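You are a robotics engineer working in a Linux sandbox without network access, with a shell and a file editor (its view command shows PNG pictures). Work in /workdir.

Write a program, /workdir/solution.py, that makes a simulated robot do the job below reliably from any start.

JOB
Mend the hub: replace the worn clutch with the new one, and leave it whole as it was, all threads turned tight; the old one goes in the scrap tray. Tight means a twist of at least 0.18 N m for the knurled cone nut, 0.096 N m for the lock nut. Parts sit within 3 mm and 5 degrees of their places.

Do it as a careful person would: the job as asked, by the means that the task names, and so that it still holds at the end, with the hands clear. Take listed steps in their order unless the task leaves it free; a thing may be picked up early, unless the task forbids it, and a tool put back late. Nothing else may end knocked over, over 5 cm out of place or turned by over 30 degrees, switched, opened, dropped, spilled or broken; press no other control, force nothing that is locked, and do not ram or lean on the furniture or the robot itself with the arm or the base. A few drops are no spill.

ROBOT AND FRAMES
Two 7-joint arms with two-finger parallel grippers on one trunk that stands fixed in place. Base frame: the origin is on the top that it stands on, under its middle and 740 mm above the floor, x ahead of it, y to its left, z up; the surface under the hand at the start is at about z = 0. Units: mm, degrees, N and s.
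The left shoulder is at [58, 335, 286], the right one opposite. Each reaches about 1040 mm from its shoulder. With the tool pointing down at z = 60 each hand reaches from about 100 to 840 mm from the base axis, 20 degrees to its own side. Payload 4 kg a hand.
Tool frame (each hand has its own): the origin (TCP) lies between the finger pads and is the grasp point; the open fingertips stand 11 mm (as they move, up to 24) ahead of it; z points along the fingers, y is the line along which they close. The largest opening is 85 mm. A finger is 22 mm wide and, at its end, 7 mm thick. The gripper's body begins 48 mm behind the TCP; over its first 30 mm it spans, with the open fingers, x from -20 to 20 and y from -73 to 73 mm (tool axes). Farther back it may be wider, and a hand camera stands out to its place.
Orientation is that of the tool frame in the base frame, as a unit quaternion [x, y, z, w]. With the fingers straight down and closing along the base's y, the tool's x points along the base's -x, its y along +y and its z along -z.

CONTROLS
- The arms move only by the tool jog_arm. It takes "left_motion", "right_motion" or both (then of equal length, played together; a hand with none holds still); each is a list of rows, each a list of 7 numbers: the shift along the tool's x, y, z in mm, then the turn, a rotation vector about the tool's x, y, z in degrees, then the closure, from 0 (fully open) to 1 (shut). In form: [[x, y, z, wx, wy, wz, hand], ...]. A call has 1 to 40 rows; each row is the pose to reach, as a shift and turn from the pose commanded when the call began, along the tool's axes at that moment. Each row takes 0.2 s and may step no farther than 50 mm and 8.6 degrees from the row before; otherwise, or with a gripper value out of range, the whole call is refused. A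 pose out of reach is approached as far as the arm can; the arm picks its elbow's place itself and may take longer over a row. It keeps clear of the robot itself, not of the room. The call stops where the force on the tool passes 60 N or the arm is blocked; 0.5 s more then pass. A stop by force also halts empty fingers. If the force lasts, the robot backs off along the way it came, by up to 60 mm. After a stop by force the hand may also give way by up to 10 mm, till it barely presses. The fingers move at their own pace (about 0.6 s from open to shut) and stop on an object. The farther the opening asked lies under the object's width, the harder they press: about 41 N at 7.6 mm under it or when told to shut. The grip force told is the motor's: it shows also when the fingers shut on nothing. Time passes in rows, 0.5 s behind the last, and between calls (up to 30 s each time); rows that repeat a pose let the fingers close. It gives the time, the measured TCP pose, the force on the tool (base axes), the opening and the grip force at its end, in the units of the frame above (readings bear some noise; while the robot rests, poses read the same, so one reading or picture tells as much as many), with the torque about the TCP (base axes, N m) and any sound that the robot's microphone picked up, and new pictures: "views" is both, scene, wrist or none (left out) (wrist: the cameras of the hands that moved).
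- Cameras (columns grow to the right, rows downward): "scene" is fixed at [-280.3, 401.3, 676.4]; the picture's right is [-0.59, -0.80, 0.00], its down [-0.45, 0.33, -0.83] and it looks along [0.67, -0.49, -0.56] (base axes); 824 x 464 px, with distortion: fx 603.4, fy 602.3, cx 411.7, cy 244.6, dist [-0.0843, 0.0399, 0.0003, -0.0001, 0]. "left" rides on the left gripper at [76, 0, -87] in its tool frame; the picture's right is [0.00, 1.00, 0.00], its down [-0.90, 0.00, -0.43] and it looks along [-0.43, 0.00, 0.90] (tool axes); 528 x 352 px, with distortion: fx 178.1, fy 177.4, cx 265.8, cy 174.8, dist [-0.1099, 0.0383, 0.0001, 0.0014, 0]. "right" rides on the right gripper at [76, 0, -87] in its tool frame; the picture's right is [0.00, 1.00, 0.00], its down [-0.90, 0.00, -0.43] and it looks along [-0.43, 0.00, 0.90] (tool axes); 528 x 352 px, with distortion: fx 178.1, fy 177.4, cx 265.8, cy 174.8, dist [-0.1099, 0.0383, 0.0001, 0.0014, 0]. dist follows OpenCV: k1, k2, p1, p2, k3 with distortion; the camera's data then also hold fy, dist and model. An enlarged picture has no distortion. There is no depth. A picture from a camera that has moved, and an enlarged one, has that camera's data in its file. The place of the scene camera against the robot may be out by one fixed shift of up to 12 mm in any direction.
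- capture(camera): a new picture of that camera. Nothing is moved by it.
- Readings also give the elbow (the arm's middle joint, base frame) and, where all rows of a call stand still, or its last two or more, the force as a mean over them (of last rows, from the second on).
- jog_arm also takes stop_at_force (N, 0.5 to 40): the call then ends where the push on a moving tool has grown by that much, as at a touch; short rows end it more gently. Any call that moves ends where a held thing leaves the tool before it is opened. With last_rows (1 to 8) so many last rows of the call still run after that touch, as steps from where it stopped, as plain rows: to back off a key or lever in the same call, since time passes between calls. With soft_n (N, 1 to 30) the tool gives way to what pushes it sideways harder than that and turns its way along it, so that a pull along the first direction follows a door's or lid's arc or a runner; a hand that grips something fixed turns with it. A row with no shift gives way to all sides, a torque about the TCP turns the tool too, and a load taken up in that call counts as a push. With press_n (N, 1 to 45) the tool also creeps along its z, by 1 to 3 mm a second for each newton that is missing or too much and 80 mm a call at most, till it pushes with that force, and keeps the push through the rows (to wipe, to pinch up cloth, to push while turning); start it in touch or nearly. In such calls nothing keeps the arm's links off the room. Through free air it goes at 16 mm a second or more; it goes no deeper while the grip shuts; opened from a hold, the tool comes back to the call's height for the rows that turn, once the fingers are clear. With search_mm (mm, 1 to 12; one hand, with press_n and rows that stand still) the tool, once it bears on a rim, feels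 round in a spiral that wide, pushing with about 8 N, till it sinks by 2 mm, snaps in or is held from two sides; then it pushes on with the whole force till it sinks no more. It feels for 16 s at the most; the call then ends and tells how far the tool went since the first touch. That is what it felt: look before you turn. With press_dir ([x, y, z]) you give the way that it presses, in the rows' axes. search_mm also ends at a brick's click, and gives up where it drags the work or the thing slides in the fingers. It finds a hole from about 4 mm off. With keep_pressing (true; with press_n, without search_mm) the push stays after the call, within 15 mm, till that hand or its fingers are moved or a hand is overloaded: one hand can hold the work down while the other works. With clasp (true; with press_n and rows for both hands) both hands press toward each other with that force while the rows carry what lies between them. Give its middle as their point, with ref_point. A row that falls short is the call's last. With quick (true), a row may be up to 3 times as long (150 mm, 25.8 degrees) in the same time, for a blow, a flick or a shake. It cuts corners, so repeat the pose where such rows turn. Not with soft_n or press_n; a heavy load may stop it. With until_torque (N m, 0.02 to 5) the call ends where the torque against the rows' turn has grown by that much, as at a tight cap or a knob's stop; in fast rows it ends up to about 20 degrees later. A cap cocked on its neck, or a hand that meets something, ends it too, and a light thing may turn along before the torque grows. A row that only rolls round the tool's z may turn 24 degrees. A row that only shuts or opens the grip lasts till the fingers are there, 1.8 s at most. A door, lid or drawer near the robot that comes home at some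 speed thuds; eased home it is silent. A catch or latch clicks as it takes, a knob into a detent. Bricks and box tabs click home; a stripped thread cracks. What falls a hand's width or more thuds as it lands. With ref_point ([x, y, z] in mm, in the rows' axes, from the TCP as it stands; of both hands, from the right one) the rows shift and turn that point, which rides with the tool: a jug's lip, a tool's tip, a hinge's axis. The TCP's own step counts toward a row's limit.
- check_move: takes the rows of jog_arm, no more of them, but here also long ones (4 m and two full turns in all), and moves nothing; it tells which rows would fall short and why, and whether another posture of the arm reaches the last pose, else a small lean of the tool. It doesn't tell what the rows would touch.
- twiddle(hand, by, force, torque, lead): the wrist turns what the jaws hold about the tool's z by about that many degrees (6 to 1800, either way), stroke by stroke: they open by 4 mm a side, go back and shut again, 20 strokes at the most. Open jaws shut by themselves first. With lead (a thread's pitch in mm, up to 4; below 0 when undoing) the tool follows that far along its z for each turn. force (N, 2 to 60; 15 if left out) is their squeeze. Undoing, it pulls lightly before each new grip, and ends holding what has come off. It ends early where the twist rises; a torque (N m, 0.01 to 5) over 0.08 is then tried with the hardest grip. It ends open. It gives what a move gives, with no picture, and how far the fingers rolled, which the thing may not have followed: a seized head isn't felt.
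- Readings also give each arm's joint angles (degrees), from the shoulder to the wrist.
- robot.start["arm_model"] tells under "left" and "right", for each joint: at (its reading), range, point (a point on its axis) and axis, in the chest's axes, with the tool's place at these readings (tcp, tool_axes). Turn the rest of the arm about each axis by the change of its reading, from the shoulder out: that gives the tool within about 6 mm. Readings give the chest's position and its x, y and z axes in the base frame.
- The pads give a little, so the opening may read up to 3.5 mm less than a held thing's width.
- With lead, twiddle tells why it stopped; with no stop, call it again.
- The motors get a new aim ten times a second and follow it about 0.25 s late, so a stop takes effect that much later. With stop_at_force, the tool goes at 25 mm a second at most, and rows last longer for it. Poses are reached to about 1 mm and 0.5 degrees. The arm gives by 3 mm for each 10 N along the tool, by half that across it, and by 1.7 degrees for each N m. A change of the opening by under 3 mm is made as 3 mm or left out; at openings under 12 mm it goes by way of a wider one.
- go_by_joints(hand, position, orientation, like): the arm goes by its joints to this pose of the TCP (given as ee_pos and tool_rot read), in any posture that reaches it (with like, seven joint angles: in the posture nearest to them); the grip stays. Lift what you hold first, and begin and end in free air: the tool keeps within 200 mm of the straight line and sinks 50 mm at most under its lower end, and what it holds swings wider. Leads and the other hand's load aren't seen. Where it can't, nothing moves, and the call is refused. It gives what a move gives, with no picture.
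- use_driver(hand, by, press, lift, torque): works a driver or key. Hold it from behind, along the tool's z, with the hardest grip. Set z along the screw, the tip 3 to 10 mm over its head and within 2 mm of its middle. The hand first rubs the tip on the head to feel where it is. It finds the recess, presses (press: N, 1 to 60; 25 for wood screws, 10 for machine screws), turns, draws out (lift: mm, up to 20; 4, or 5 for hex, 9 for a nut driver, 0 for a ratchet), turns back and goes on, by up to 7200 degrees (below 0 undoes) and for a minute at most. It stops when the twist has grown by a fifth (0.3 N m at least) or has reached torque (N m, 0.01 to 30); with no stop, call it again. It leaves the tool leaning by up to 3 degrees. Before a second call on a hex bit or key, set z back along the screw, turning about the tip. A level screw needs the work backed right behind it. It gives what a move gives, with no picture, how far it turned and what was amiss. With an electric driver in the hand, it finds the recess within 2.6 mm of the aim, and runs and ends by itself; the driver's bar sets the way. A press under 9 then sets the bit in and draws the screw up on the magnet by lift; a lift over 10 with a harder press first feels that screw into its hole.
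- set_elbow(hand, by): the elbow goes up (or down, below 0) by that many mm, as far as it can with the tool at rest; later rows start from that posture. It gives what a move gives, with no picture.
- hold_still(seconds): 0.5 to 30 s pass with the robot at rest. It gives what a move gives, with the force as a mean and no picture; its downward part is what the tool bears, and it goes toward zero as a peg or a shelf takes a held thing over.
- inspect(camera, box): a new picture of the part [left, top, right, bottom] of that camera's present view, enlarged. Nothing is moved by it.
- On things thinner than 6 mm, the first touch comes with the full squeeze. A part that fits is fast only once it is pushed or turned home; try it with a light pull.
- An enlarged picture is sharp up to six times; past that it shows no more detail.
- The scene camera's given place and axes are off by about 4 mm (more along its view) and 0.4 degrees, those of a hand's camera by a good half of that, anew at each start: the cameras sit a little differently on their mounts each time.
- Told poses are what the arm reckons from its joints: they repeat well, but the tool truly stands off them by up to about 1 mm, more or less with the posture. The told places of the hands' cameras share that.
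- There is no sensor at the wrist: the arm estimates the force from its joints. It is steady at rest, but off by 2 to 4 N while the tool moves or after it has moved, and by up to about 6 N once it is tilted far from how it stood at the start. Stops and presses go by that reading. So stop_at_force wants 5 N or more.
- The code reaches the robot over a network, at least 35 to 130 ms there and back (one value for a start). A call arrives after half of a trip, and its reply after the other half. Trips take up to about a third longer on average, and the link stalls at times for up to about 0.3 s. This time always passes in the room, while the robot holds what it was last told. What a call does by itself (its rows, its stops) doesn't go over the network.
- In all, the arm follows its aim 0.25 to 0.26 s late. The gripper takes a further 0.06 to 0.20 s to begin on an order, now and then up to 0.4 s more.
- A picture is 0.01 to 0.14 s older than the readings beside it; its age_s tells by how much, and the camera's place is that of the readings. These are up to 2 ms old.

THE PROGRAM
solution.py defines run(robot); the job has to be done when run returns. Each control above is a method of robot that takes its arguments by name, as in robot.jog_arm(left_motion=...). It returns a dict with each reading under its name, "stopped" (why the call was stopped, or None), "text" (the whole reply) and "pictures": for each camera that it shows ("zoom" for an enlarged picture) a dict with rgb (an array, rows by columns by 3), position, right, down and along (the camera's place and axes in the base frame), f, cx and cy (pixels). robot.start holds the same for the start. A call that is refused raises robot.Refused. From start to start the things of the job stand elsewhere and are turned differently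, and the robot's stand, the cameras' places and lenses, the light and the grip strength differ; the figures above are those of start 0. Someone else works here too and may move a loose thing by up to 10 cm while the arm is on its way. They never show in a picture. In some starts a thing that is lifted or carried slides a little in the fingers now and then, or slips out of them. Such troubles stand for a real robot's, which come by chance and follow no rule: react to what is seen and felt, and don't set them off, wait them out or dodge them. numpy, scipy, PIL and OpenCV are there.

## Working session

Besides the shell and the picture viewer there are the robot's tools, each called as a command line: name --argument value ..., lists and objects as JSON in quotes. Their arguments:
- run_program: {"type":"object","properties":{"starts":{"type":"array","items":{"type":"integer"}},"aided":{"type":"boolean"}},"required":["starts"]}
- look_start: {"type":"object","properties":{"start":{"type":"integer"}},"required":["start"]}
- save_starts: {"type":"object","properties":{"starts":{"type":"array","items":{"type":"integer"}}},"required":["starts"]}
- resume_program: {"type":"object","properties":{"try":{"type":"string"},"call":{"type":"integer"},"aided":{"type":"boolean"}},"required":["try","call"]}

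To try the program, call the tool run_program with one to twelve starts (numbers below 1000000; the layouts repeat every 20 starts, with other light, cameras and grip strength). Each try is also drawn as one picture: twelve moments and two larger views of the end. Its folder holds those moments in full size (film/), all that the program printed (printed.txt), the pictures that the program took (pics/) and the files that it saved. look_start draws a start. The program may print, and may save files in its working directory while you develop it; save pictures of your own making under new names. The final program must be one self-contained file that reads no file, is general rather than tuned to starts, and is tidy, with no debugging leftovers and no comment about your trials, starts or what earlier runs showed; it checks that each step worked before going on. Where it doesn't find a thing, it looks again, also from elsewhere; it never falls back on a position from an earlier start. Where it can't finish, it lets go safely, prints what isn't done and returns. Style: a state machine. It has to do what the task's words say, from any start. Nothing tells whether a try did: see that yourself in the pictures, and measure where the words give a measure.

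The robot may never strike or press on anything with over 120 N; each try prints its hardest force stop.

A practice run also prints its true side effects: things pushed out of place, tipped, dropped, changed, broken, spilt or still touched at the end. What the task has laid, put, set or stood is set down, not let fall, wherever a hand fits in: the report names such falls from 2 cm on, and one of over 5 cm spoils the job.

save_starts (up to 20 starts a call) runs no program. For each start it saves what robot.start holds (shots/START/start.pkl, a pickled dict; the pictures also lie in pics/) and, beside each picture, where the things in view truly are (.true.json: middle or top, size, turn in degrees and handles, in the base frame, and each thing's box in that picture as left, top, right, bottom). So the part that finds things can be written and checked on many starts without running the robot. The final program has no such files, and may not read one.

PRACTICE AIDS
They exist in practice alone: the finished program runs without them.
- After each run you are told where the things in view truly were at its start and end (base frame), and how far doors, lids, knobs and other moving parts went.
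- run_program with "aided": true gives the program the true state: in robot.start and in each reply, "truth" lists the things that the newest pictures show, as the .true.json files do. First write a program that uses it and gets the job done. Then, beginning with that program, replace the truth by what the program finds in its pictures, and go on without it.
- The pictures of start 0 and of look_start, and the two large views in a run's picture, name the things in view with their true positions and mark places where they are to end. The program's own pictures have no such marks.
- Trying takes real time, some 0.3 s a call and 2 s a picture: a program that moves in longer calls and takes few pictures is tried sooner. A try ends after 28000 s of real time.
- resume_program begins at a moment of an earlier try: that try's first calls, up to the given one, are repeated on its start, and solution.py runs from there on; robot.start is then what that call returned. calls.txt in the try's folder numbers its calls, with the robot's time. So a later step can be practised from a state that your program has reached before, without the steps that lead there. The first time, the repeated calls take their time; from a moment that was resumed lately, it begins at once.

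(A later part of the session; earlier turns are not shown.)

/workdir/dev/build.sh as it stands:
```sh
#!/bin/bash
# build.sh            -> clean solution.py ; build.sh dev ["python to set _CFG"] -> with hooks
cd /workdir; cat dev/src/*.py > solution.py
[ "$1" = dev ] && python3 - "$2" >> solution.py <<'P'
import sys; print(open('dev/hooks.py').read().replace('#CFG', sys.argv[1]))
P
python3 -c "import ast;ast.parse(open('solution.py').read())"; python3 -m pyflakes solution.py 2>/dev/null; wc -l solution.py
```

```bash
cd /workdir && cat dev/src/60_job.py
```

```text
# ---------------------------------------------------------------- the job

MOST_STEPS, MOST_TROUBLES = 200, 14


class Job:
    """The state machine. Each state does one step, checks it, and gives the next state."""

    def __init__(self, robot):
        self.robot = robot
        self.arm = Arm(robot, "right")
        self.bench = Bench(self.arm)
        self.surveyed = False
        self.stack = [WORN_CLUTCH, SHELL, SPROCKET, CONE_NUT, LOCK_NUT]
        self.undone = {nut: 0.0 for nut in NUTS}
        self.tight = set(NUTS)
        self.missing = {NEW_CLUTCH: None}
        self.first_spins = {}
        self.last_yaws = {}
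        self.regrip = False

    def run(self):
        state, steps, troubles = self.next_step, 0, 0
        while state:
            steps += 1
            try:
                state = state() if steps < MOST_STEPS and troubles < MOST_TROUBLES else self.give_up()
            except (Trouble, self.robot.Refused) as trouble:
                print(f"{state.__name__}: {trouble}")
                troubles += 1
                state = self.recover

    @property
    def scrapped(self):
        pose = self.bench.places.get(WORN_CLUTCH)
        return pose is not None and self.bench.in_tray(pose.place(WORN_CLUTCH.shape.middle))

    @property
    def wanted(self):
        """The part that is to go to its place next."""
        if not self.scrapped:
            return WORN_CLUTCH
        return MENDED[len(self.stack)] if len(self.stack) < len(MENDED) else None

    def next_step(self):
        bench, top = self.bench, self.stack[-1] if self.stack else None
        if not self.surveyed:
            return self.survey
        if self.arm.mount is None:
            return self.find_hub
        if bench.tray is None:
            return self.find_tray
        if bench.held is WORN_CLUTCH:
            return self.scrap
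        if bench.held:
            fit = not self.regrip and bench.held.grip.matches(bench.hold)
            return self.put_on if fit and bench.held is self.wanted else self.set_down
        if self.missing:
            return self.search_for
        if WORN_CLUTCH in self.stack:
            return self.unscrew if top in NUTS and self.undone[top] <= THREAD else self.take_off
        if top in NUTS and top not in self.tight:
            return self.screw_on
        return self.pick_up if self.wanted else self.check

    # -- finding things

    def survey(self):
        """Put the left arm out of the way and map the table."""
        arm, bench, table = self.arm, self.bench, self.bench.table
        left = Arm(self.robot, "left")
        if not table.views:
            for each in (left, arm):
                table.add(each.view(each.lens))
            left.move(Pose(at(left.aim.pos, 460), left.aim.rot))
        left.swing(left.over(left.shoulder + 400 * heading(60), 460, -140), [-60, 10, 0, 80, 0, 90, 140])
        arm.go(Pose(at(arm.aim.pos, 430), arm.aim.rot))
        bench.lookouts = []
        for place in SURVEY:
            rot = pointing_down(min(180, arm.azimuth(at(place, 0)) + 145) if place[0] > 200 else 90, 12)
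            arm.move(Pose(at(at(place, 0) - rot @ CAMERA, 430), rot))
            bench.lookouts.append((arm.aim, bench.map_here()))
        self.surveyed = True
        return self.next_step

    def find_hub(self):
        """The hub is a black sprocket high over a blue plate."""
        arm, bench, table = self.arm, self.bench, self.bench.table
        for _ in bench.sweeps():
            blue = table.evidence("blue", 10)
            scores = (ndimage.uniform_filter(table.evidence("black", 117), 7)
                      * np.minimum(ndimage.uniform_filter(blue, 13) / 0.04, 1))
            for place in list(table.peaks(scores, 70, 0.12))[:3]:
                plate = table.GROUND[(blue > 0.4) & table.within(place, 100)]
                if len(plate) < 3 or not arm.reaches(arm.over(place, HIGH, -120)):
                    continue
                bench.straighten(arm.over(place, HIGH, -120))
                table.add(arm.capture())
                pose, match = bench.sight(SPROCKET, upright(place, SPROCKET.seat), 35)
                if match > FAIR_MATCH:
                    bench.hub = at(pose.pos, 0)
                    bench.places = {part: upright(pose.pos, part.seat) for part in self.stack}
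                    along = np.linalg.svd(plate - bench.hub, full_matrices=False)[2][0]
                    brake_arm = np.any([table.within(bench.hub + k * along, 20) for k in range(-90, 91, 15)], axis=0)
                    table.bound(table.within(bench.hub, 85), highest=20)
                    table.bound(brake_arm, lowest=40)
                    return self.measure_hub
        return self.stop("the hub isn't in sight")

    def measure_hub(self):
        arm, bench = self.arm, self.bench
        sights = []
        for height, roll in ((270, -120), (195, -120), (195, 0), (195, 120)):
            arm.spin(arm.roll - roll)
            arm.go(arm.over(bench.hub, height, roll))
            view = arm.zoom(at(bench.hub, 125), 48)
            for part in (LOCK_NUT, SPROCKET):
                pose, match = bench.fit_part(view, part, spins(part.shape, bench.places[part]), 9, rise=2)
                if match > GOOD_MATCH:
                    sights.append((view, part, pose))
                    bench.places[part] = pose
        if len(sights) < 6 or not bench.calibrate(sights):
            raise Trouble("the hub can't be measured")
        self.first_spins = {part: pose.spin for part, pose in bench.places.items()}
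        bench.places = {part: upright(bench.hub, part.seat, self.first_spins[part]) for part in self.stack}
        return self.next_step

    def find_tray(self):
        bench, table = self.bench, self.bench.table
        for since in bench.sweeps():
            red = table.evidence("red", 14, since)
            for place in list(table.peaks(ndimage.uniform_filter(red, 9), 120, 0.2))[:3]:
                if bench.look_from(place, 300) and bench.sight_tray(place):
                    table.bound(ndimage.binary_dilation(red > 0.3, iterations=2) & table.within(place, 110), highest=0)
                    return self.next_step
        return self.stop("the scrap tray isn't in sight")

    def search_for(self):
        """Find a part whose place isn't known: near where it was last, or anywhere on the table."""
        bench = self.bench
        part, near = next(iter(self.missing.items()))

        def places():
            if near is not None and distance(near, bench.hub) > 40:
                yield near
            for since in bench.sweeps(near):
                yield from bench.odd_spots(part, since, moved=near is not None)[:6]

        for place in places():
            pose = bench.find_at(part, place, (0,) if near is None else part.tilts)
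            if pose is not None:
                bench.places[part] = pose
                bench.table.bound(bench.table.within(pose.pos, 30) & (bench.table.heights < 45), highest=0)
                del self.missing[part]
                return self.next_step
        return self.stop(f"the {part.name} isn't in sight")

    # -- handling

    def resting(self, part):
        """A part's pose on the hub; a nut stands as high as it is undone."""
        known = self.bench.places.get(part)
        rise = np.clip(self.undone.get(part, 0), 0, THREAD) / 360 * PITCH
        return upright(self.bench.hub, part.seat + rise, known.spin if known else 0)

    def lose(self, part, near):
        self.bench.places.pop(part, None)
        self.missing[part] = near

    def close_on(self, part, pose, width):
        """Shut the fingers on a part at `pose`."""
        arm, bench = self.arm, self.bench
        arm.fingers(width - 10)
        if abs(arm.width - width) > 2.5:
            raise Trouble(f"the fingers missed the {part.name}")
        hold = arm.pose.inverse() * pose
        bench.hold = hold.shifted([0, -hold.place(part.shape.middle)[1], 0])
        bench.held, arm.loaded = part, True
        bench.places.pop(part, None)
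        self.missing.pop(part, None)
        if part in self.stack:
            self.stack.remove(part)

    def let_go(self, pose, back=0.0):
        """Open the fingers on a part that is now at `pose`; draw the hand that far back, and up."""
        arm, bench = self.arm, self.bench
        part, bench.held, arm.loaded, self.regrip = bench.held, None, False, False
        bench.places[part], self.last_yaws[part] = pose, yaw_of(arm.aim.rot)
        if bench.on_hub(pose):
            self.stack.append(part)
        arm.fingers(part.opening)
        if back:
            arm.go(arm.aim.shifted(-back * arm.aim.axis), stride=15)
        arm.go(arm.aim.shifted((self.over_the_axle(part) if bench.on_hub(pose) else HOVER) * UP), stride=25)

    def lift(self, height, force):
        """Lift the held part until it is all over that height; tells whether it came freely."""
        arm, bench = self.arm, self.bench
        lowest = (arm.aim * bench.hold).place(bench.held.shape.corners)[:, 2].min()
        return lowest > height or arm.feel(arm.aim.shifted((height - lowest) * UP), force)

    def lower(self, goal):
        """Bring the held part down to `goal` until it bears; gives how far above that it stopped."""
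        self.arm.feel(goal.shifted(-3.5 * UP), 9)
        return self.arm.pose.pos[2] - goal.pos[2]

    def put_down(self, place):
        """Lower the held part, which hangs over a place, let go of it and see how it has come to rest."""
        arm, bench, part = self.arm, self.bench, self.bench.held
        pose = part.shape.resting(place, arm.aim.rot @ bench.hold.rot)
        if self.lower(above(place[2], pose * bench.hold.inverse(), arm.width)) > 12:
            raise Trouble(f"the {part.name} met something on its way down")
        self.let_go(pose, back=45 if arm.aim.axis[2] > -0.6 else 0)
        if pose.tilt < 30:
            bench.places[part], match = bench.sight(part, upright(place, place[2], pose.spin), 12, rise=0.3)
            if match > GOOD_MATCH:
                return
        self.lose(part, place)

    def over_the_axle(self, part):
        """How far over its grip on the hub the open hand is clear of the axle."""
        return AXLE_TOP + 20 - part.seat if part.grip.lean else HOVER - 10

    def reach_for(self, part, yaws):
        """Bring the open fingers round a part on the hub, at a yaw from these groups; gives the part's pose."""
        arm, bench, grip, pose = self.arm, self.bench, part.grip, self.resting(part)
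        arm.fingers(part.opening)
        tools = [[grip.tool(pose, yaw) for yaw in group] for group in yaws]
        goal = bench.approach(bench.ranked(tools, part.opening, ["hub", *self.stack], slack=5), self.over_the_axle(part))
        if goal is None:
            raise Trouble(f"the hand can't get at the {part.name}")
        seen, match = bench.sight(part, pose, 3)
        if match < FAIR_MATCH:
            raise Trouble(f"the {part.name} isn't on the hub")
        pose, yaw = upright(pose.pos, pose.pos[2], seen.spin), yaw_of(goal.rot)
        arm.settle(grip.tool(pose, yaw + (wrap(pose.spin + 90 - yaw, 60) if part is LOCK_NUT else 0)))
        return pose

    def reach_for_nut(self, nut, way):
        """Reach for a nut with the wrist wound back; gives a stroke that way, in whole flats, that it has room for."""
        arm = self.arm
        self.reach_for(nut, [[arm.azimuth(self.bench.hub) + way * roll] for roll in range(120, 0, -20)])
        return way * min((ROLL_RANGE + way * arm.roll) // 60, 4) * 60

    def stroke(self, nut, angle, squeeze):
        """Grip a nut and turn it along its thread; then open and turn back."""
        angles = np.linspace(0, angle, int(abs(angle) / 23.9) + 2)
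        rows = [((0, 0, PITCH * a / 360), (0, 0, a), nut.grip.width - squeeze) for a in angles]
        rows += [(rows[-1][0], (0, 0, a), nut.grip.width + 10) for a in angles[::-1]]
        if not self.arm.jog(rows):
            raise Trouble(f"the {nut.name} doesn't turn: {self.arm.reading['stopped'] or 'no room'}")

    def tighten(self, nut, angle, squeeze):
        """Turn a nut on in small steps; tells whether it stopped so firmly that it forced the fingers apart."""
        arm, widths = self.arm, []
        arm.fingers(nut.grip.width - squeeze)
        if not arm.holds:
            raise Trouble(f"the fingers missed the {nut.name}")
        while len(widths) < angle / 10:
            arm.jog([((0, 0, 0), (0, 0, 10), arm.opening)] * 2)
            widths.append(arm.width)
            if widths[-1] > min(widths) + 0.5:
                return True
        arm.fingers(nut.grip.width + 10)
        arm.spin(-angle)
        return False

    # -- the steps

    def unscrew(self):
        nut = self.stack[-1]
        stroke = self.reach_for_nut(nut, -1)
        self.tight.discard(nut)
        while self.undone[nut] <= THREAD:
            self.stroke(nut, stroke, 9)
            self.undone[nut] -= stroke
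        self.arm.go(self.arm.aim.shifted(self.over_the_axle(nut) * UP))
        return self.next_step

    def take_off(self, part=None):
        part = part or self.stack[-1]
        pose = self.reach_for(part, [ANY_YAW])
        self.close_on(part, pose, part.grip.width)
        if self.lift(AXLE_TOP + 14, 20 if part in NUTS else 35):
            return self.next_step
        if part in NUTS:
            self.undone[part] = THREAD - 360
        self.lower(part.grip.tool(pose, yaw_of(self.arm.aim.rot)))
        self.let_go(pose)
        raise Trouble(f"the {part.name} doesn't come off")

    def retake(self):
        """A part that slipped near the axle may have fallen back on it."""
        return self.take_off(list(self.missing)[-1])

    def set_down(self):
        """Put the held part on the table, as nearly upright as the hand can lean."""
        bench, part = self.bench, self.bench.held
        for lean, spot in product(part.leans_to_rest(bench.hold), bench.free_spots(part)):
            if bench.approach(bench.ranked([bench.placings(spot, lean)], part.opening, least=5), 30):
                if bench.sight_held() < 8:
                    self.put_down(spot)
                return self.next_step
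        raise Trouble(f"there is no place for the {part.name}")

    def scrap(self):
        """Put the worn clutch in the tray, upright if the hand can."""
        arm, bench, aimed = self.arm, self.bench, at(self.bench.tray.pos, TRAY_FLOOR)
        tools = [bench.placings(aimed, lean) for lean in (*WORN_CLUTCH.leans_to_rest(bench.hold), 0, 35)]
        goal = bench.approach(bench.ranked(tools, WORN_CLUTCH.opening, least=-3, slack=5), 110)
        if goal is None:
            raise Trouble("the hand can't get to the scrap tray")
        if not bench.sight_tray(aimed):
            bench.tray = None
        elif distance(bench.tray.pos, aimed) < 15:
            arm.go(goal.shifted(40 * UP), stride=25)
            bench.sight_held()
            self.put_down(aimed)
        return self.next_step

    def hover_over(self, part, pose):
        """Bring the open hand over a part on the table; gives the pose and the width at which to grip it."""
        arm, bench = self.arm, self.bench
        for slack, (grip, yaws) in product((0, 10, 25), part.ways_to_take(pose)):
            groups = [yaws]
            if part in (SHELL, SPROCKET) and grip is part.grip and part in self.last_yaws:
                groups.insert(0, [self.last_yaws[part]])
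            tools = [[above(part.shape.floor(pose), grip.tool(pose, yaw), grip.width) for yaw in group]
                     for group in groups]
            opening = min(grip.width + 18, FULL_OPENING)
            ranked = bench.ranked(tools, opening, [part], -slack / 8, slack)
            if ranked:
                arm.fingers(opening)
            goal = bench.approach(ranked, HOVER)
            if goal is not None:
                return goal, grip.width
        return None, None

    def pick_up(self, part=None):
        arm, bench, part = self.arm, self.bench, part or self.wanted
        guess = bench.places[part]
        goal, width = self.hover_over(part, guess)
        if goal is None:
            return self.make_room(part)
        pose, match = bench.sight(part, guess, 14, bench.unevenness(guess.pos))
        if match < GOOD_MATCH:
            self.lose(part, guess.pos)
            return self.next_step
        bench.places[part] = pose
        goal = pose * guess.inverse() * goal
        if not arm.feel(goal.shifted(25 * UP), 12):
            raise Trouble("the hand met something")
        arm.settle(goal.shifted(25 * UP))
        if not arm.feel(goal, 12) and arm.pose.pos[2] > goal.pos[2] + 3:
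            raise Trouble("the fingers met something")
        arm.rest()
        self.close_on(part, pose, width)
        self.lift(part.shape.floor(pose) + 25, 20)
        return self.next_step

    def make_room(self, part):
        """Take away the nearest loose part that may keep the hand from the wanted one."""
        places = self.bench.places
        gaps = {other: distance(pose.pos, places[part].pos) - other.shape.size
                for other, pose in places.items() if other is not part and other not in self.stack}
        if part is not self.wanted or min(gaps.values(), default=np.inf) > 90:
            raise Trouble(f"the hand can't get at the {part.name}")
        return self.pick_up(min(gaps, key=gaps.get))

    def put_on(self):
        arm, bench, part = self.arm, self.bench, self.bench.held
        seat = self.resting(part)
        over = (AXLE_TOP + 4 - seat.pos[2]) * UP
        tools = [upright(seat.pos, seat.pos[2], self.first_spins.get(part, 0) + spin) * bench.hold.inverse()
                 for spin in range(0, 360, 10)]
        groups = [tools[:1], tools[1:]] if part in (SHELL, SPROCKET) else [tools]
        self.regrip = True
        goal = bench.approach(bench.ranked(groups, part.opening, ["hub", *self.stack], slack=5), over[2] + 10)
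        if goal is None:
            raise Trouble(f"the hand can't get the {part.name} to the hub")
        seat = goal * bench.hold
        bench.sight_held()
        if not part.grip.matches(bench.hold):
            return self.set_down
        goal = seat * bench.hold.inverse()
        arm.settle(goal.shifted(over))
        if not arm.feel(goal.shifted(over - 9 * UP), 6, stride=1.5):
            arm.find_hole()
            goal = Pose(at(arm.aim.pos, goal.pos[2]), arm.aim.rot)
        short = self.lower(goal)
        if short > 3:
            raise Trouble(f"the {part.name} stops {short:.0f} mm over its seat")
        self.let_go(seat)
        if bench.sight(part, seat, 3)[1] < FAIR_MATCH:
            self.stack.pop()
            self.lose(part, bench.hub)
            return self.retake
        return self.next_step

    def screw_on(self):
        arm, bench, nut = self.arm, self.bench, self.stack[-1]
        squeeze = 6 if nut is LOCK_NUT else 9
        self.undone[nut] = min(self.undone[nut], THREAD)
        stroke = self.reach_for_nut(nut, 1)
        while self.undone[nut] > 100:
            angle = min(stroke, self.undone[nut] - 60)
            self.undone[nut] -= angle
            self.stroke(nut, angle, squeeze)
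        if not any(self.tighten(nut, stroke, squeeze) for _ in range(6)):
            raise Trouble(f"the {nut.name} doesn't get tight")
        self.tight.add(nut)
        self.undone[nut] = 0.0
        bench.places[nut] = self.resting(nut)
        arm.fingers(nut.opening)
        arm.go(arm.aim.shifted(self.over_the_axle(nut) * UP))
        return self.next_step

    def check(self):
        """The lock nut shows by its height that all under it is seated; the worn clutch has to be in the tray."""
        arm, bench = self.arm, self.bench
        overhead = [Pose(at(bench.hub, 205), pointing_down(yaw)) for yaw in ANY_YAW]
        bench.approach(bench.ranked([overhead], arm.opening), 0)
        pose, match = bench.sight(LOCK_NUT, self.resting(LOCK_NUT), 3, rise=3)
        if match < GOOD_MATCH or abs(pose.pos[2] - LOCK_NUT.seat) > 3:
            raise Trouble("the lock nut isn't on its seat")
        place = bench.places[WORN_CLUTCH].place(WORN_CLUTCH.shape.middle)
        if bench.look_from(place, 190):
            if bench.identify(WORN_CLUTCH, place, WORN_CLUTCH.tilts)[1] < FAIR_MATCH:
                self.lose(WORN_CLUTCH, place)
            if not bench.sight_tray(place):
                bench.tray = None
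        if bench.tray is None or not self.scrapped:
            return self.next_step
        self.withdraw()
        print("The hub is mended and the worn clutch is in the scrap tray.")
        return None

    # -- troubles

    def recover(self):
        """Get the hand clear, and note a part that is gone from the fingers or a pose that failed."""
        arm, bench = self.arm, self.bench
        arm.rest()
        slipped = bench.held and not arm.holds
        if slipped:
            self.lose(bench.held, at((arm.pose * bench.hold).pos, 0))
            bench.held, arm.loaded, self.regrip = None, False, False
        elif bench.goal is not None:
            bench.shunned.append(bench.goal)
        bench.goal = None
        if bench.held:
            self.lift(AXLE_TOP + 14 if distance(arm.aim.pos, bench.hub) < 40 else 40, 35)
        else:
            if slipped or arm.holds:
                arm.fingers(arm.width + 36)
            arm.move(Pose(at(arm.aim.pos, max(arm.aim.pos[2], 210)), arm.aim.rot), stride=20)
        if slipped and distance(arm.aim.pos, bench.hub) < 120:
            return self.retake
        return self.next_step

    def withdraw(self):
        arm = self.arm
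        arm.move(Pose(at(arm.aim.pos, max(arm.aim.pos[2], HIGH)), arm.aim.rot), stride=25)

    def stop(self, reason):
        print(f"Can't go on: {reason}.")
        return self.give_up

    def give_up(self):
        """Put down what is held, get the hand clear and tell what is left to do."""
        arm, bench = self.arm, self.bench
        with suppress(Trouble, self.robot.Refused):
            self.recover()
            if bench.held:
                self.set_down()
        with suppress(Trouble, self.robot.Refused):
            if bench.held:
                arm.loaded = False
                arm.feel(Pose(at(arm.aim.pos, 25), arm.aim.rot), 9)
                arm.fingers(arm.width + 14)
            self.withdraw()
        left = [] if bench.tray is not None and self.scrapped else ["the worn clutch isn't in the scrap tray"]
        left += [f"the {part.name} isn't on the hub" for part in MENDED if part not in self.stack]
        left += [f"the {nut.name} isn't tight" for nut in NUTS if nut in self.stack and nut not in self.tight]
        print("Not done:", "; ".join(left or ["the last check of the hub failed"]))
        return None


def run(robot):
    Job(robot).run()
```

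```bash
cd /workdir && cat dev/hooks.py dev/sum.sh dev/tr.sh dev/ed.py dev/data.py
```

```text
# ======== DEV HOOKS (not in the final program)
import pickle as _pk, traceback as _tb, random as _rd
np.set_printoptions(precision=1, suppress=True, linewidth=200)
_LOG = open('log.txt', 'a'); _REC = []; _G = {'n': 0, 'truth': {}, 't': 0, 'drops': {}}
_NAMES = {'lock nut': 'lock nut', 'cone nut': 'knurled cone nut', 'sprocket': 'sprocket driver', 'shell': 'hub shell', 'new clutch': 'clutch', 'worn clutch': 'worn clutch'}
_CFG = dict(drop=0.0, per_part=2, parts=tuple(_NAMES))
#CFG
def _log(*a): print(*a, file=_LOG, flush=True)
def _truths(r):
    T = {}
    for cam in ('scene', 'right'): r.capture(camera=cam); T.update(_G['truth'])
    return T
class _Robot:
    def __init__(s, r): s.r = r; s.start = r.start; s.Refused = r.Refused
    def __getattr__(s, name):
        f = getattr(s.r, name)
        def call(**kw):
            _G['n'] += 1
            job = _G.get('job'); rows = kw.get('right_motion')
            if name == 'jog_arm' and rows and job.bench.held and job.bench.held.name in _CFG['parts'] and job.bench.held.grip.matches(job.bench.hold):
                part = job.bench.held; step = job.arm.aim.rot @ rows[-1][:3]
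                if np.hypot(*step[:2]) > 60 and _G['drops'].get(part, 0) < _CFG['per_part'] and _rd.random() < _CFG['drop']:
                    _G['drops'][part] = _G['drops'].get(part, 0) + 1
                    k = _rd.randrange(len(rows)); rows = [list(r) for r in (rows + rows[-1:] * 3)[:k + 3]]
                    for r in rows[k:]: r[6] = max(0, 1 - (job.arm.width + 22) / 85)
                    kw['right_motion'] = rows; _log('  INJECT drop', part.name, k)
            try: r = f(**kw)
            except s.Refused as e: _log(f"  #{_G['n']} REFUSED {name}", str(e)[:200]); raise
            _G['t'] = r.get('t', _G['t'])
            if name in ('inspect', 'capture'):
                _G['truth'] = {t['name']: t for t in r.get('truth', []) if 'centre' in t}
                for p in r['pictures'].values(): p['call'] = _G['n']
            elif name == 'check_move':
                if 'every row' not in r['text']: _log(f"  #{_G['n']} check", r['text'][27:130])
            elif name != 'hold_still':
                h = 'left' if 'left_motion' in kw or kw.get('hand') == 'left' else 'right'
                ex = [l for l in r['text'].split('\n') if not l.startswith(('left', 'right', 'chest', 't:'))]
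                R = Rotation.from_quat(r[h + '_tool_rot']).as_matrix(); q = r[h + '_joint angles']
                _log(f"  #{_G['n']} {name[:3]}{len(kw.get(h + '_motion', []))} t={r['t']:.0f} p={np.array(r[h + '_ee_pos'])} yaw={yaw_of(R):.0f} ln={np.degrees(np.arctan2(R[2, 0], -R[2, 2])):.1f} F={np.array(r[h + '_force']).round().astype(int)} w={r[h + '_width']} g={r[h + '_grip_force']:.0f} q3567={[round(q[i]) for i in (2, 4, 5, 6)]} ez={r[h + '_elbow'][2]:.0f}", ' | '.join(ex).replace('(right hand)', '').replace('the force on the tool changed by as much as was asked; the commanded pose now lies on the row', 'TOUCH ').replace("'s line, as far along as the tool got", '')[:400])
            return r
        return call
_vi = View.__init__
def _view_init(s, picture, mount=None): _vi(s, picture, mount); s.call = picture.get('call')
View.__init__ = _view_init
_refine = refine
def refine(view, shape, guess, spread, blinds=(), axes=np.eye(3)):
    pose, match = _refine(view, shape, guess, spread, blinds, axes)
    part = next((p for p in (*MENDED, WORN_CLUTCH) if p.shape is shape), None)
    if part:
        t = _G['truth'].get(_NAMES[part.name]); b = _G['job'].bench; mid = pose.place(shape.middle)
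        kind = 'held' if b.held is part else 'hub' if b.on_hub(pose) else 'table'
        ex = ''
        if kind == 'held':
            h = b.arm.pose.inverse(); m0 = b.hold.place(shape.middle); ex = f"seen-hold={h.place(mid) - m0} pitch={rotvec_of((h * pose).rot @ b.hold.rot.T)[1]:.1f}"
            if t: ex += f" true-hold={h.place(t['centre']) - m0}"
        _log(f"   #{view.call} SEE {part.name} {kind} m={match:.2f} {mid} tilt={pose.tilt:.0f} az={pose.spin if pose.on_end else bearing(pose.axis):.0f}", f"err={mid - t['centre']} ttilt={t.get('tilt')} tyaw={t.get('yaw')}" if t else '', ex)
        _REC.append(dict(call=view.call, part=part.name, kind=kind, pos=pose.pos, rot=pose.rot, match=match, truth=t, truths=dict(_G['truth']), cam=(view.pose.pos, view.pose.rot), covered=np.packbits(view.covered), tool=(b.arm.pose.pos, b.arm.pose.rot), width=b.arm.width, hub=b.hub, hold=(b.hold.pos, b.hold.rot) if b.held else None, state=_G.get('state')))
    return pose, match
_st = Bench.sight_tray
def _sight_tray(s, near):
    ok = _st(s, near); t = _G['truth'].get('scrap tray')
    _log(f"   TRAY {ok} {s.tray and s.tray.pos}", f"err={s.tray.pos[:2] - t['centre'][:2]}" if t and ok else ''); return ok
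Bench.sight_tray = _sight_tray
_cal = Bench.calibrate
def _calibrate(s, sights):
    r = _cal(s, sights); _log('   CAL', r, s.hub, r and (s.arm.mount.pos, rotvec_of(s.arm.mount.rot) * 10)); return r
Bench.calibrate = _calibrate
_odd = Bench.odd_spots
def _odd_spots(s, part, since, moved):
    r = _odd(s, part, since, moved); _log('   ODD', part.name, since, [p[:2].astype(int).tolist() for p in r[:8]])
    _pk.dump(dict(views=[(v.call, v.pose.pos, v.pose.rot, np.packbits(v.covered), getattr(v, 'ref', None)) for v, _ in s.table.views], since=since, moved=moved, part=part.name, hub=s.hub, bounds=(s.table.lowest, s.table.highest), tray=(s.tray.pos, s.tray.rot), places={p.name: (q.pos, q.rot) for p, q in s.places.items()}, truth=_G.get('lost')), open(f"odd{_G['n']}.pkl", 'wb'))
    return r
Bench.odd_spots = _odd_spots
_add = Table.add
def _table_add(s, view, before=None):
    view.ref = next((k for k, (v, _) in enumerate(s.views) if v is before), None); _add(s, view, before)
Table.add = _table_add
_app = Bench.approach
def _approach(s, ranked, height):
    r = _app(s, ranked, height)
    if ranked: _log(f"   APPROACH n={len(ranked)} got={next((k for k, p in enumerate(ranked) if p is r), None)}")
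    return r
Bench.approach = _approach
def _wrap(name):
    f = getattr(Job, name)
    def g(s, *a, **k):
        _G['state'] = name
        _log(f"STATE {name} #{_G['n']} t={_G['t']:.0f} stack={len(s.stack)} held={s.bench.held.name if s.bench.held else None}")
        if name == 'search_for' and 'truth' in s.robot.start and s.stack and len(s.missing) and next(iter(s.missing.values())) is not None or name == 'search_for' and 'truth' in s.robot.start and not s.stack:
            part = next(iter(s.missing)); s.robot.hold_still(seconds=1.0); t = _G['lost'] = _truths(s.robot).get(_NAMES[part.name])
            _log('  LOST', part.name, 'near', s.missing[part], 'truth', t and (t['centre'], t['tilt'], t['yaw']))
        try: return f(s, *a, **k)
        except (Trouble, s.robot.Refused) as e:
            _log('TROUBLE', name, e)
            if 'truth' in s.robot.start and 'left the fingers' not in str(e):
                T = _truths(s.robot)
                _log('  TRUTH', '; '.join(f"{k} {np.array(T[v]['centre'])} {T[v].get('tilt')}" for k, v in _NAMES.items() if v in T))
            raise
        finally: _pk.dump(_REC, open('rec.pkl', 'wb'))
    g.__name__ = name; setattr(Job, name, g)
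for _n in 'survey find_hub measure_hub find_tray unscrew take_off set_down scrap pick_up put_on screw_on recover search_for check give_up'.split():
    _wrap(_n)
if _CFG['drop']: MOST_STEPS, MOST_TROUBLES = 300, 30
def run(robot):
    _rd.seed(int(np.asarray(robot.start['pictures']['scene']['rgb']).sum()))
    job = _G['job'] = Job(_Robot(robot))
    try: job.run()
    except Exception as e:
        _log(_tb.format_exc()); print('EXC', _G.get('state'), repr(e)[:200])
_print = print
def print(*a, **k):
    if k or str(a[0]).startswith(('The hub', 'Not done', 'EXC', "Can't")): _print(*a, **k)
#!/bin/bash
# compact story of a run: states, injections, slips, losses, identifications
for r in "$@"; do echo "== $r"; python3 - $r <<'P'
import sys,re
out=[];last=None;best=None
def flush():
    global best
    if best: out.append(best[1]); best=None
state=None
for l in open(sys.argv[1]+'/log.txt'):
    l=l.rstrip()
    m=re.match(r'STATE (\w+) #(\d+)',l)
    if m:
        flush(); state=m[1]
        if state!='recover': out.append(state[:7]+'#'+m[2])
    elif 'INJECT' in l: out.append('[inj '+l.split('drop ')[1]+']')
    elif 'left the tool' in l: out.append('[SLIP '+re.search(r'p=\[.*?\]',l)[0].replace('  ',' ')+']')
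    elif l.startswith('TROUBLE') and 'left the fingers' not in l: out.append('!'+l.split(' ',2)[2]+'!')
    elif 'LOST' in l: out.append('\n  '+re.sub(r'\s+',' ',l))
    elif 'SEE' in l and state=='search_for':
        m=re.search(r'#(\d+) SEE (.*) \w+ m=([\d.-]+) (\[.*?\]) (tilt=\d+)',l); k=m[1]
        if best and best[2]!=k: flush()
        if not best or float(m[3])>best[0]: best=(float(m[3]),f"<#{k} {m[3]} {m[5][5:]}>",k)
    elif 'Traceback' in l or 'REFUSED' in l: out.append(l)
flush()
s=' '.join(out); s=re.sub(r'(\w+#\d+ (![^!]*!) )(\w+#\d+ \2 )+',r'\1... ',s); print(s)
P
done
#!/bin/bash
# usage: tr.sh runs/014_start21 [lines before] [max troubles]
grep -m ${3:-2} -B ${2:-6} -A 1 "^TROUBLE" $1/log.txt | cut -c1-${4:-260}
def edit(p,*pairs):
    p='/workdir/dev/src/'+p if '/' not in p else p
    s=open(p).read()
    for a,b in pairs:
        assert s.count(a)==1,(p,a,s.count(a))
        s=s.replace(a,b)
    open(p,'w').write(s)
def between(p,start,end,new):
    p='/workdir/dev/src/'+p if '/' not in p else p
    s=open(p).read(); assert s.count(start)==1,(start,s.count(start)); i=s.index(start); j=s.index(end,i+len(start))
    open(p,'w').write(s[:i]+new+s[j:])
import glob, json, pickle, os, numpy as np, cv2
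np.set_printoptions(precision=2, suppress=True, linewidth=170)
def src(*prefixes):
    g = {'__name__': 'sol'}
    import sys, types
    m = types.ModuleType('sol'); sys.modules['sol'] = m
    code = ''.join(open(f).read() for f in sorted(glob.glob('/workdir/dev/src/*.py')))
    open('/tmp/sol.py', 'w').write(code)
    exec(compile(code, '/tmp/sol.py', 'exec'), m.__dict__)
    return m
def pic(f):
    c = {k: (np.array(v) if isinstance(v, list) else v) for k, v in json.load(open(f.replace('.png', '.json'))).items()}
    c['rgb'] = cv2.imread(f)[:, :, ::-1].copy(); return c
def truth0(start):
    d = {}
    for f in glob.glob(f'/workdir/shots/{start % 20}/pics/*.true.json'):
        for t in json.load(open(f))['things']:
            d[t['name']] = np.array(t.get('centre', t.get('top'))); d[t['name'] + ' yaw'] = t['yaw']
    return d
def mont(ims, cols, out='/workdir/pics/a.png', w=None):
    if w: ims = [cv2.resize(i, (w, int(i.shape[0]*w/i.shape[1])), interpolation=cv2.INTER_AREA) for i in ims]
    h = max(i.shape[0] for i in ims); w = max(i.shape[1] for i in ims)
    o = np.zeros((h*((len(ims)+cols-1)//cols), w*cols, 3), 'u1')
    for k, i in enumerate(ims): o[k//cols*h:k//cols*h+i.shape[0], k%cols*w:k%cols*w+i.shape[1]] = i
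    cv2.imwrite(out, o[:, :, ::-1])
def draw(S, view, shape, pose, im=None, k=2, col=(0,255,0), blinds=()):
    if im is None: im = cv2.resize(view.rgb, None, fx=k, fy=k, interpolation=cv2.INTER_CUBIC)
    s = S.Sighting(view, shape, pose, blinds)
    if len(s.points):
        _,_,m = s.match(pose, 2)
        for u,q in zip(s.pixels(pose), m): cv2.circle(im, tuple(int(round(v*16)) for v in (u+0.5)*k-0.5), 20, col if q>0.5 else (255,0,255), -1, cv2.LINE_AA, 4)
    return im
def picmap(run):
    calls=[int(l.split()[0].strip(':.')) for l in open(f'/workdir/runs/{run}/calls.txt') if 'inspect' in l or 'capture' in l]
    pics=sorted((f for f in glob.glob(f'/workdir/runs/{run}/pics/*.png') if not os.path.basename(f).startswith('000')), key=lambda f:int(os.path.basename(f).split('_')[0]))
    assert len(calls)==len(pics),(len(calls),len(pics))
    return dict(zip(calls,pics))
def recs(S,run):
    M=picmap(run); R=pickle.load(open(f'/workdir/runs/{run}/rec.pkl','rb'))
    for r in R: r['file']=M.get(r['call']); r['pose']=S.Pose(r['pos'],r['rot']); r['run']=run
    return R
def view_of(S,r):
    v=S.View(pic(r['file'])); v.pose=S.Pose(*r['cam']); v.covered=np.unpackbits(r['covered'])[:v.covered.size].reshape(v.covered.shape); return v
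```

```bash
cd /workdir && dev/build.sh dev
```

```text
1757 solution.py
```

run_program --starts '[24,26,31,37]' --aided true

```text
start 24: the program ran to its end; ended at 878 s after 475 calls; force stops 0; side effects: none; picture: runs/021_start24/film.png
truly, at the start (base frame, mm): clutch middle [3.0, 120.0, 12.0], turned 82.0 degrees; hub shell middle [110.0, 100.0, 74.0], turned -90.0 degrees; sprocket driver middle [110.0, 100.0, 112.0], turned -90.0 degrees; knurled cone nut middle [110.0, 100.0, 134.0], turned -90.0 degrees; lock nut middle [110.0, 100.0, 145.0], turned -90.0 degrees; scrap tray top [243.0, -248.0, 4.0], turned -93.0 degrees; hub leaflet middle [407.0, 98.0, 133.0], turned -90.0 degrees
truly, at the end (base frame, mm): hub shell middle [110.0, 100.0, 74.0], turned -41.0 degrees; sprocket driver middle [110.0, 100.0, 112.0], turned -91.0 degrees; knurled cone nut middle [110.0, 100.0, 134.0], turned 133.0 degrees; lock nut middle [110.0, 100.0, 145.0], turned 139.0 degrees; worn clutch middle [243.0, -248.0, 16.0], turned 9.0 degrees; scrap tray top [243.0, -248.0, 4.0], turned -93.0 degrees; scrap tray middle [243.0, -248.0, 14.0], turned -93.0 degrees; pump valve middle [200.0, -575.0, 36.0], turned -90.0 degrees; shampoo button middle [136.0, -560.0, 18.0], turned -90.0 degrees; pump valve middle [200.0, -630.0, 36.0], turned -90.0 degrees; dispenser leaflet middle [419.0, -620.0, 133.0], turned -90.0 degrees; pump holder middle [200.0, -630.0, 22.0], turned 0.0 degrees
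The hub is mended and the worn clutch is in the scrap tray.

start 26: the program ran to its end; ended at 786 s after 415 calls; force stops 0; side effects: none; picture: runs/021_start26/film.png
truly, at the start (base frame, mm): clutch middle [368.0, 107.0, 12.0], turned 12.0 degrees; hub shell middle [210.0, 100.0, 74.0], turned -90.0 degrees; sprocket driver middle [210.0, 100.0, 112.0], turned -90.0 degrees; knurled cone nut middle [210.0, 100.0, 134.0], turned -90.0 degrees; lock nut middle [210.0, 100.0, 145.0], turned -90.0 degrees; scrap tray top [430.0, -234.0, 4.0], turned -61.0 degrees; hub leaflet middle [547.0, 157.0, 133.0], turned -86.0 degrees; scrap tray middle [430.0, -234.0, 14.0], turned -61.0 degrees
truly, at the end (base frame, mm): clutch middle [211.0, 101.0, 79.0], turned 60.0 degrees; hub shell middle [210.0, 100.0, 74.0], turned -89.0 degrees; sprocket driver middle [210.0, 101.0, 112.0], turned -90.0 degrees; knurled cone nut middle [210.0, 100.0, 134.0], turned 163.0 degrees; lock nut middle [210.0, 100.0, 145.0], turned 150.0 degrees; worn clutch middle [432.0, -232.0, 16.0], turned 83.0 degrees; scrap tray top [430.0, -234.0, 4.0], turned -61.0 degrees; scrap tray middle [430.0, -234.0, 14.0], turned -61.0 degrees; pump valve middle [300.0, -575.0, 36.0], turned -90.0 degrees; dispenser leaflet middle [519.0, -620.0, 133.0], turned -90.0 degrees; shampoo button middle [236.0, -560.0, 18.0], turned -90.0 degrees
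The hub is mended and the worn clutch is in the scrap tray.

start 31: the program ran to its end; ended at 823 s after 420 calls; force stops 0; side effects: none; picture: runs/021_start31/film.png
truly, at the start (base frame, mm): clutch middle [166.0, -62.0, 12.0], turned -140.0 degrees; hub shell middle [160.0, 100.0, 74.0], turned -90.0 degrees; sprocket driver middle [160.0, 100.0, 112.0], turned -90.0 degrees; knurled cone nut middle [160.0, 100.0, 134.0], turned -90.0 degrees; lock nut middle [160.0, 100.0, 145.0], turned -90.0 degrees; scrap tray top [201.0, -252.0, 4.0], turned -81.0 degrees; hub leaflet middle [438.0, 129.0, 133.0], turned -99.0 degrees
truly, at the end (base frame, mm): clutch middle [161.0, 101.0, 79.0], turned -159.0 degrees; hub shell middle [161.0, 100.0, 74.0], turned -89.0 degrees; sprocket driver middle [160.0, 101.0, 112.0], turned -91.0 degrees; knurled cone nut middle [160.0, 100.0, 134.0], turned 165.0 degrees; lock nut middle [160.0, 100.0, 145.0], turned -152.0 degrees; worn clutch middle [202.0, -251.0, 16.0], turned 64.0 degrees; scrap tray top [201.0, -252.0, 4.0], turned -81.0 degrees; scrap tray middle [201.0, -252.0, 14.0], turned -81.0 degrees; pump valve middle [250.0, -575.0, 36.0], turned -90.0 degrees; shampoo button middle [186.0, -560.0, 18.0], turned -90.0 degrees; pump valve middle [250.0, -630.0, 36.0], turned -90.0 degrees; pump holder middle [250.0, -630.0, 22.0], turned 0.0 degrees
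The hub is mended and the worn clutch is in the scrap tray.

start 37: the program ran to its end; ended at 767 s after 400 calls; force stops 0; side effects: none; picture: runs/021_start37/film.png
truly, at the start (base frame, mm): clutch middle [90.0, -49.0, 12.0], turned 13.0 degrees; hub shell middle [160.0, 100.0, 74.0], turned -90.0 degrees; sprocket driver middle [160.0, 100.0, 112.0], turned -90.0 degrees; knurled cone nut middle [160.0, 100.0, 134.0], turned -90.0 degrees; lock nut middle [160.0, 100.0, 145.0], turned -90.0 degrees; scrap tray top [290.0, -284.0, 4.0], turned -83.0 degrees; hub leaflet middle [439.0, 225.0, 133.0], turned -89.0 degrees
truly, at the end (base frame, mm): clutch middle [159.0, 100.0, 79.0], turned 9.0 degrees; hub shell middle [159.0, 100.0, 74.0], turned -88.0 degrees; sprocket driver middle [159.0, 100.0, 112.0], turned -90.0 degrees; knurled cone nut middle [160.0, 100.0, 134.0], turned 101.0 degrees; lock nut middle [160.0, 100.0, 145.0], turned 159.0 degrees; worn clutch middle [289.0, -283.0, 16.0], turned -150.0 degrees; scrap tray top [290.0, -284.0, 4.0], turned -83.0 degrees; scrap tray middle [290.0, -284.0, 14.0], turned -83.0 degrees; pump valve middle [250.0, -575.0, 36.0], turned -90.0 degrees; shampoo button middle [186.0, -560.0, 18.0], turned -90.0 degrees; pump valve middle [250.0, -630.0, 36.0], turned -90.0 degrees; pump holder middle [250.0, -630.0, 22.0], turned 0.0 degrees; dispenser leaflet middle [469.0, -620.0, 133.0], turned -90.0 degrees; body wash button middle [186.0, -640.0, 18.0], turned -90.0 degrees
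The hub is mended and the worn clutch is in the scrap tray.
```

```bash
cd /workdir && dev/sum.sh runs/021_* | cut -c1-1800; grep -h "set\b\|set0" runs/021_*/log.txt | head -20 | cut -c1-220
```

```text
== runs/021_start24
survey#0 find_hu#15 measure#20 find_tr#36 search_#43 <#48 0.09 0> <#54 0.10 0> <#62 0.53 0> unscrew#62 take_of#82 set_dow#93 unscrew#103 take_of#122 set_dow#133 take_of#143 set_dow#153 take_of#163 set_dow#173 take_of#183 scrap#195 pick_up#213 put_on#227 pick_up#240 !the fingers missed the shell! pick_up#257 search_#264 
   LOST shell near [220.2 170.1 -0.2] truth ([165.0, 224.0, 37.0], 0, -40.0) <#272 0.09 90> <#298 0.68 0> pick_up#298 put_on#313 pick_up#326 put_on#340 pick_up#353 put_on#366 screw_o#379 pick_up#407 put_on#422 screw_o#435 check#461
== runs/021_start26
survey#0 find_hu#15 measure#20 find_tr#36 search_#43 <#48 0.49 0> unscrew#48 take_of#68 set_dow#79 unscrew#89 take_of#108 set_dow#119 take_of#129 set_dow#139 take_of#149 [SLIP p=[210.5 100.5 180.6]] take_of#163 set_dow#173 take_of#183 scrap#194 pick_up#208 put_on#222 pick_up#235 put_on#250 pick_up#263 put_on#277 pick_up#290 put_on#304 screw_o#317 pick_up#347 put_on#361 screw_o#374 check#401
== runs/021_start31
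survey#0 find_hu#15 measure#20 find_tr#36 search_#43 <#48 0.50 0> unscrew#48 take_of#68 set_dow#79 unscrew#89 take_of#108 set_dow#119 take_of#129 set_dow#139 take_of#150 set_dow#161 take_of#172 scrap#184 pick_up#201 put_on#215 pick_up#229 put_on#246 pick_up#262 put_on#278 pick_up#292 put_on#306 screw_o#320 pick_up#352 put_on#367 screw_o#380 check#406
== runs/021_start37
survey#0 find_hu#15 measure#20 find_tr#36 search_#43 <#48 0.51 0> unscrew#48 take_of#68 set_dow#79 unscrew#89 take_of#108 set_dow#119 take_of#129 set_dow#139 take_of#149 set_dow#160 take_of#170 scrap#180 pick_up#195 put_on#210 pick_up#223 put_on#236 pick_up#249 put_on#263 pick_up#276 put_on#290 screw_o#303 pick_up#333 put_on#347 screw_o#360 check#386
  #189 set0 t=387 p=[117.4  96.  202. ] yaw=160 ln=35.1 F=[0 1 0] w=50.0 g=0 q3567=[-28, -25, 56, 111] ez=650 
  #200 set0 t=409 p=[ 201.9 -128.2  275.8] yaw=-13 ln=35.2 F=[1 1 1] w=31.7 g=27 q3567=[-79, 25, 63, -107] ez=695 
  #202 set0 t=413 p=[ 243.6 -240.3  275.5] yaw=260 ln=35.0 F=[ 1  1 -1] w=31.7 g=28 q3567=[-121, 10, 84, -136] ez=685 
  #188 set0 t=373 p=[215.4  94.5 202.4] yaw=130 ln=35.2 F=[ 0 -1  0] w=49.6 g=0 q3567=[-37, -27, 42, 97] ez=658 
  #188 set0 t=394 p=[183.3 -73.7 275.1] yaw=25 ln=35.0 F=[-1  0  0] w=31.4 g=37 q3567=[-49, 24, 43, -74] ez=684 
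  #191 set0 t=401 p=[ 201.3 -242.8  140.7] yaw=-80 ln=35.2 F=[-1  0 -1] w=31.4 g=36 q3567=[-141, 12, 53, -142] ez=665 
```

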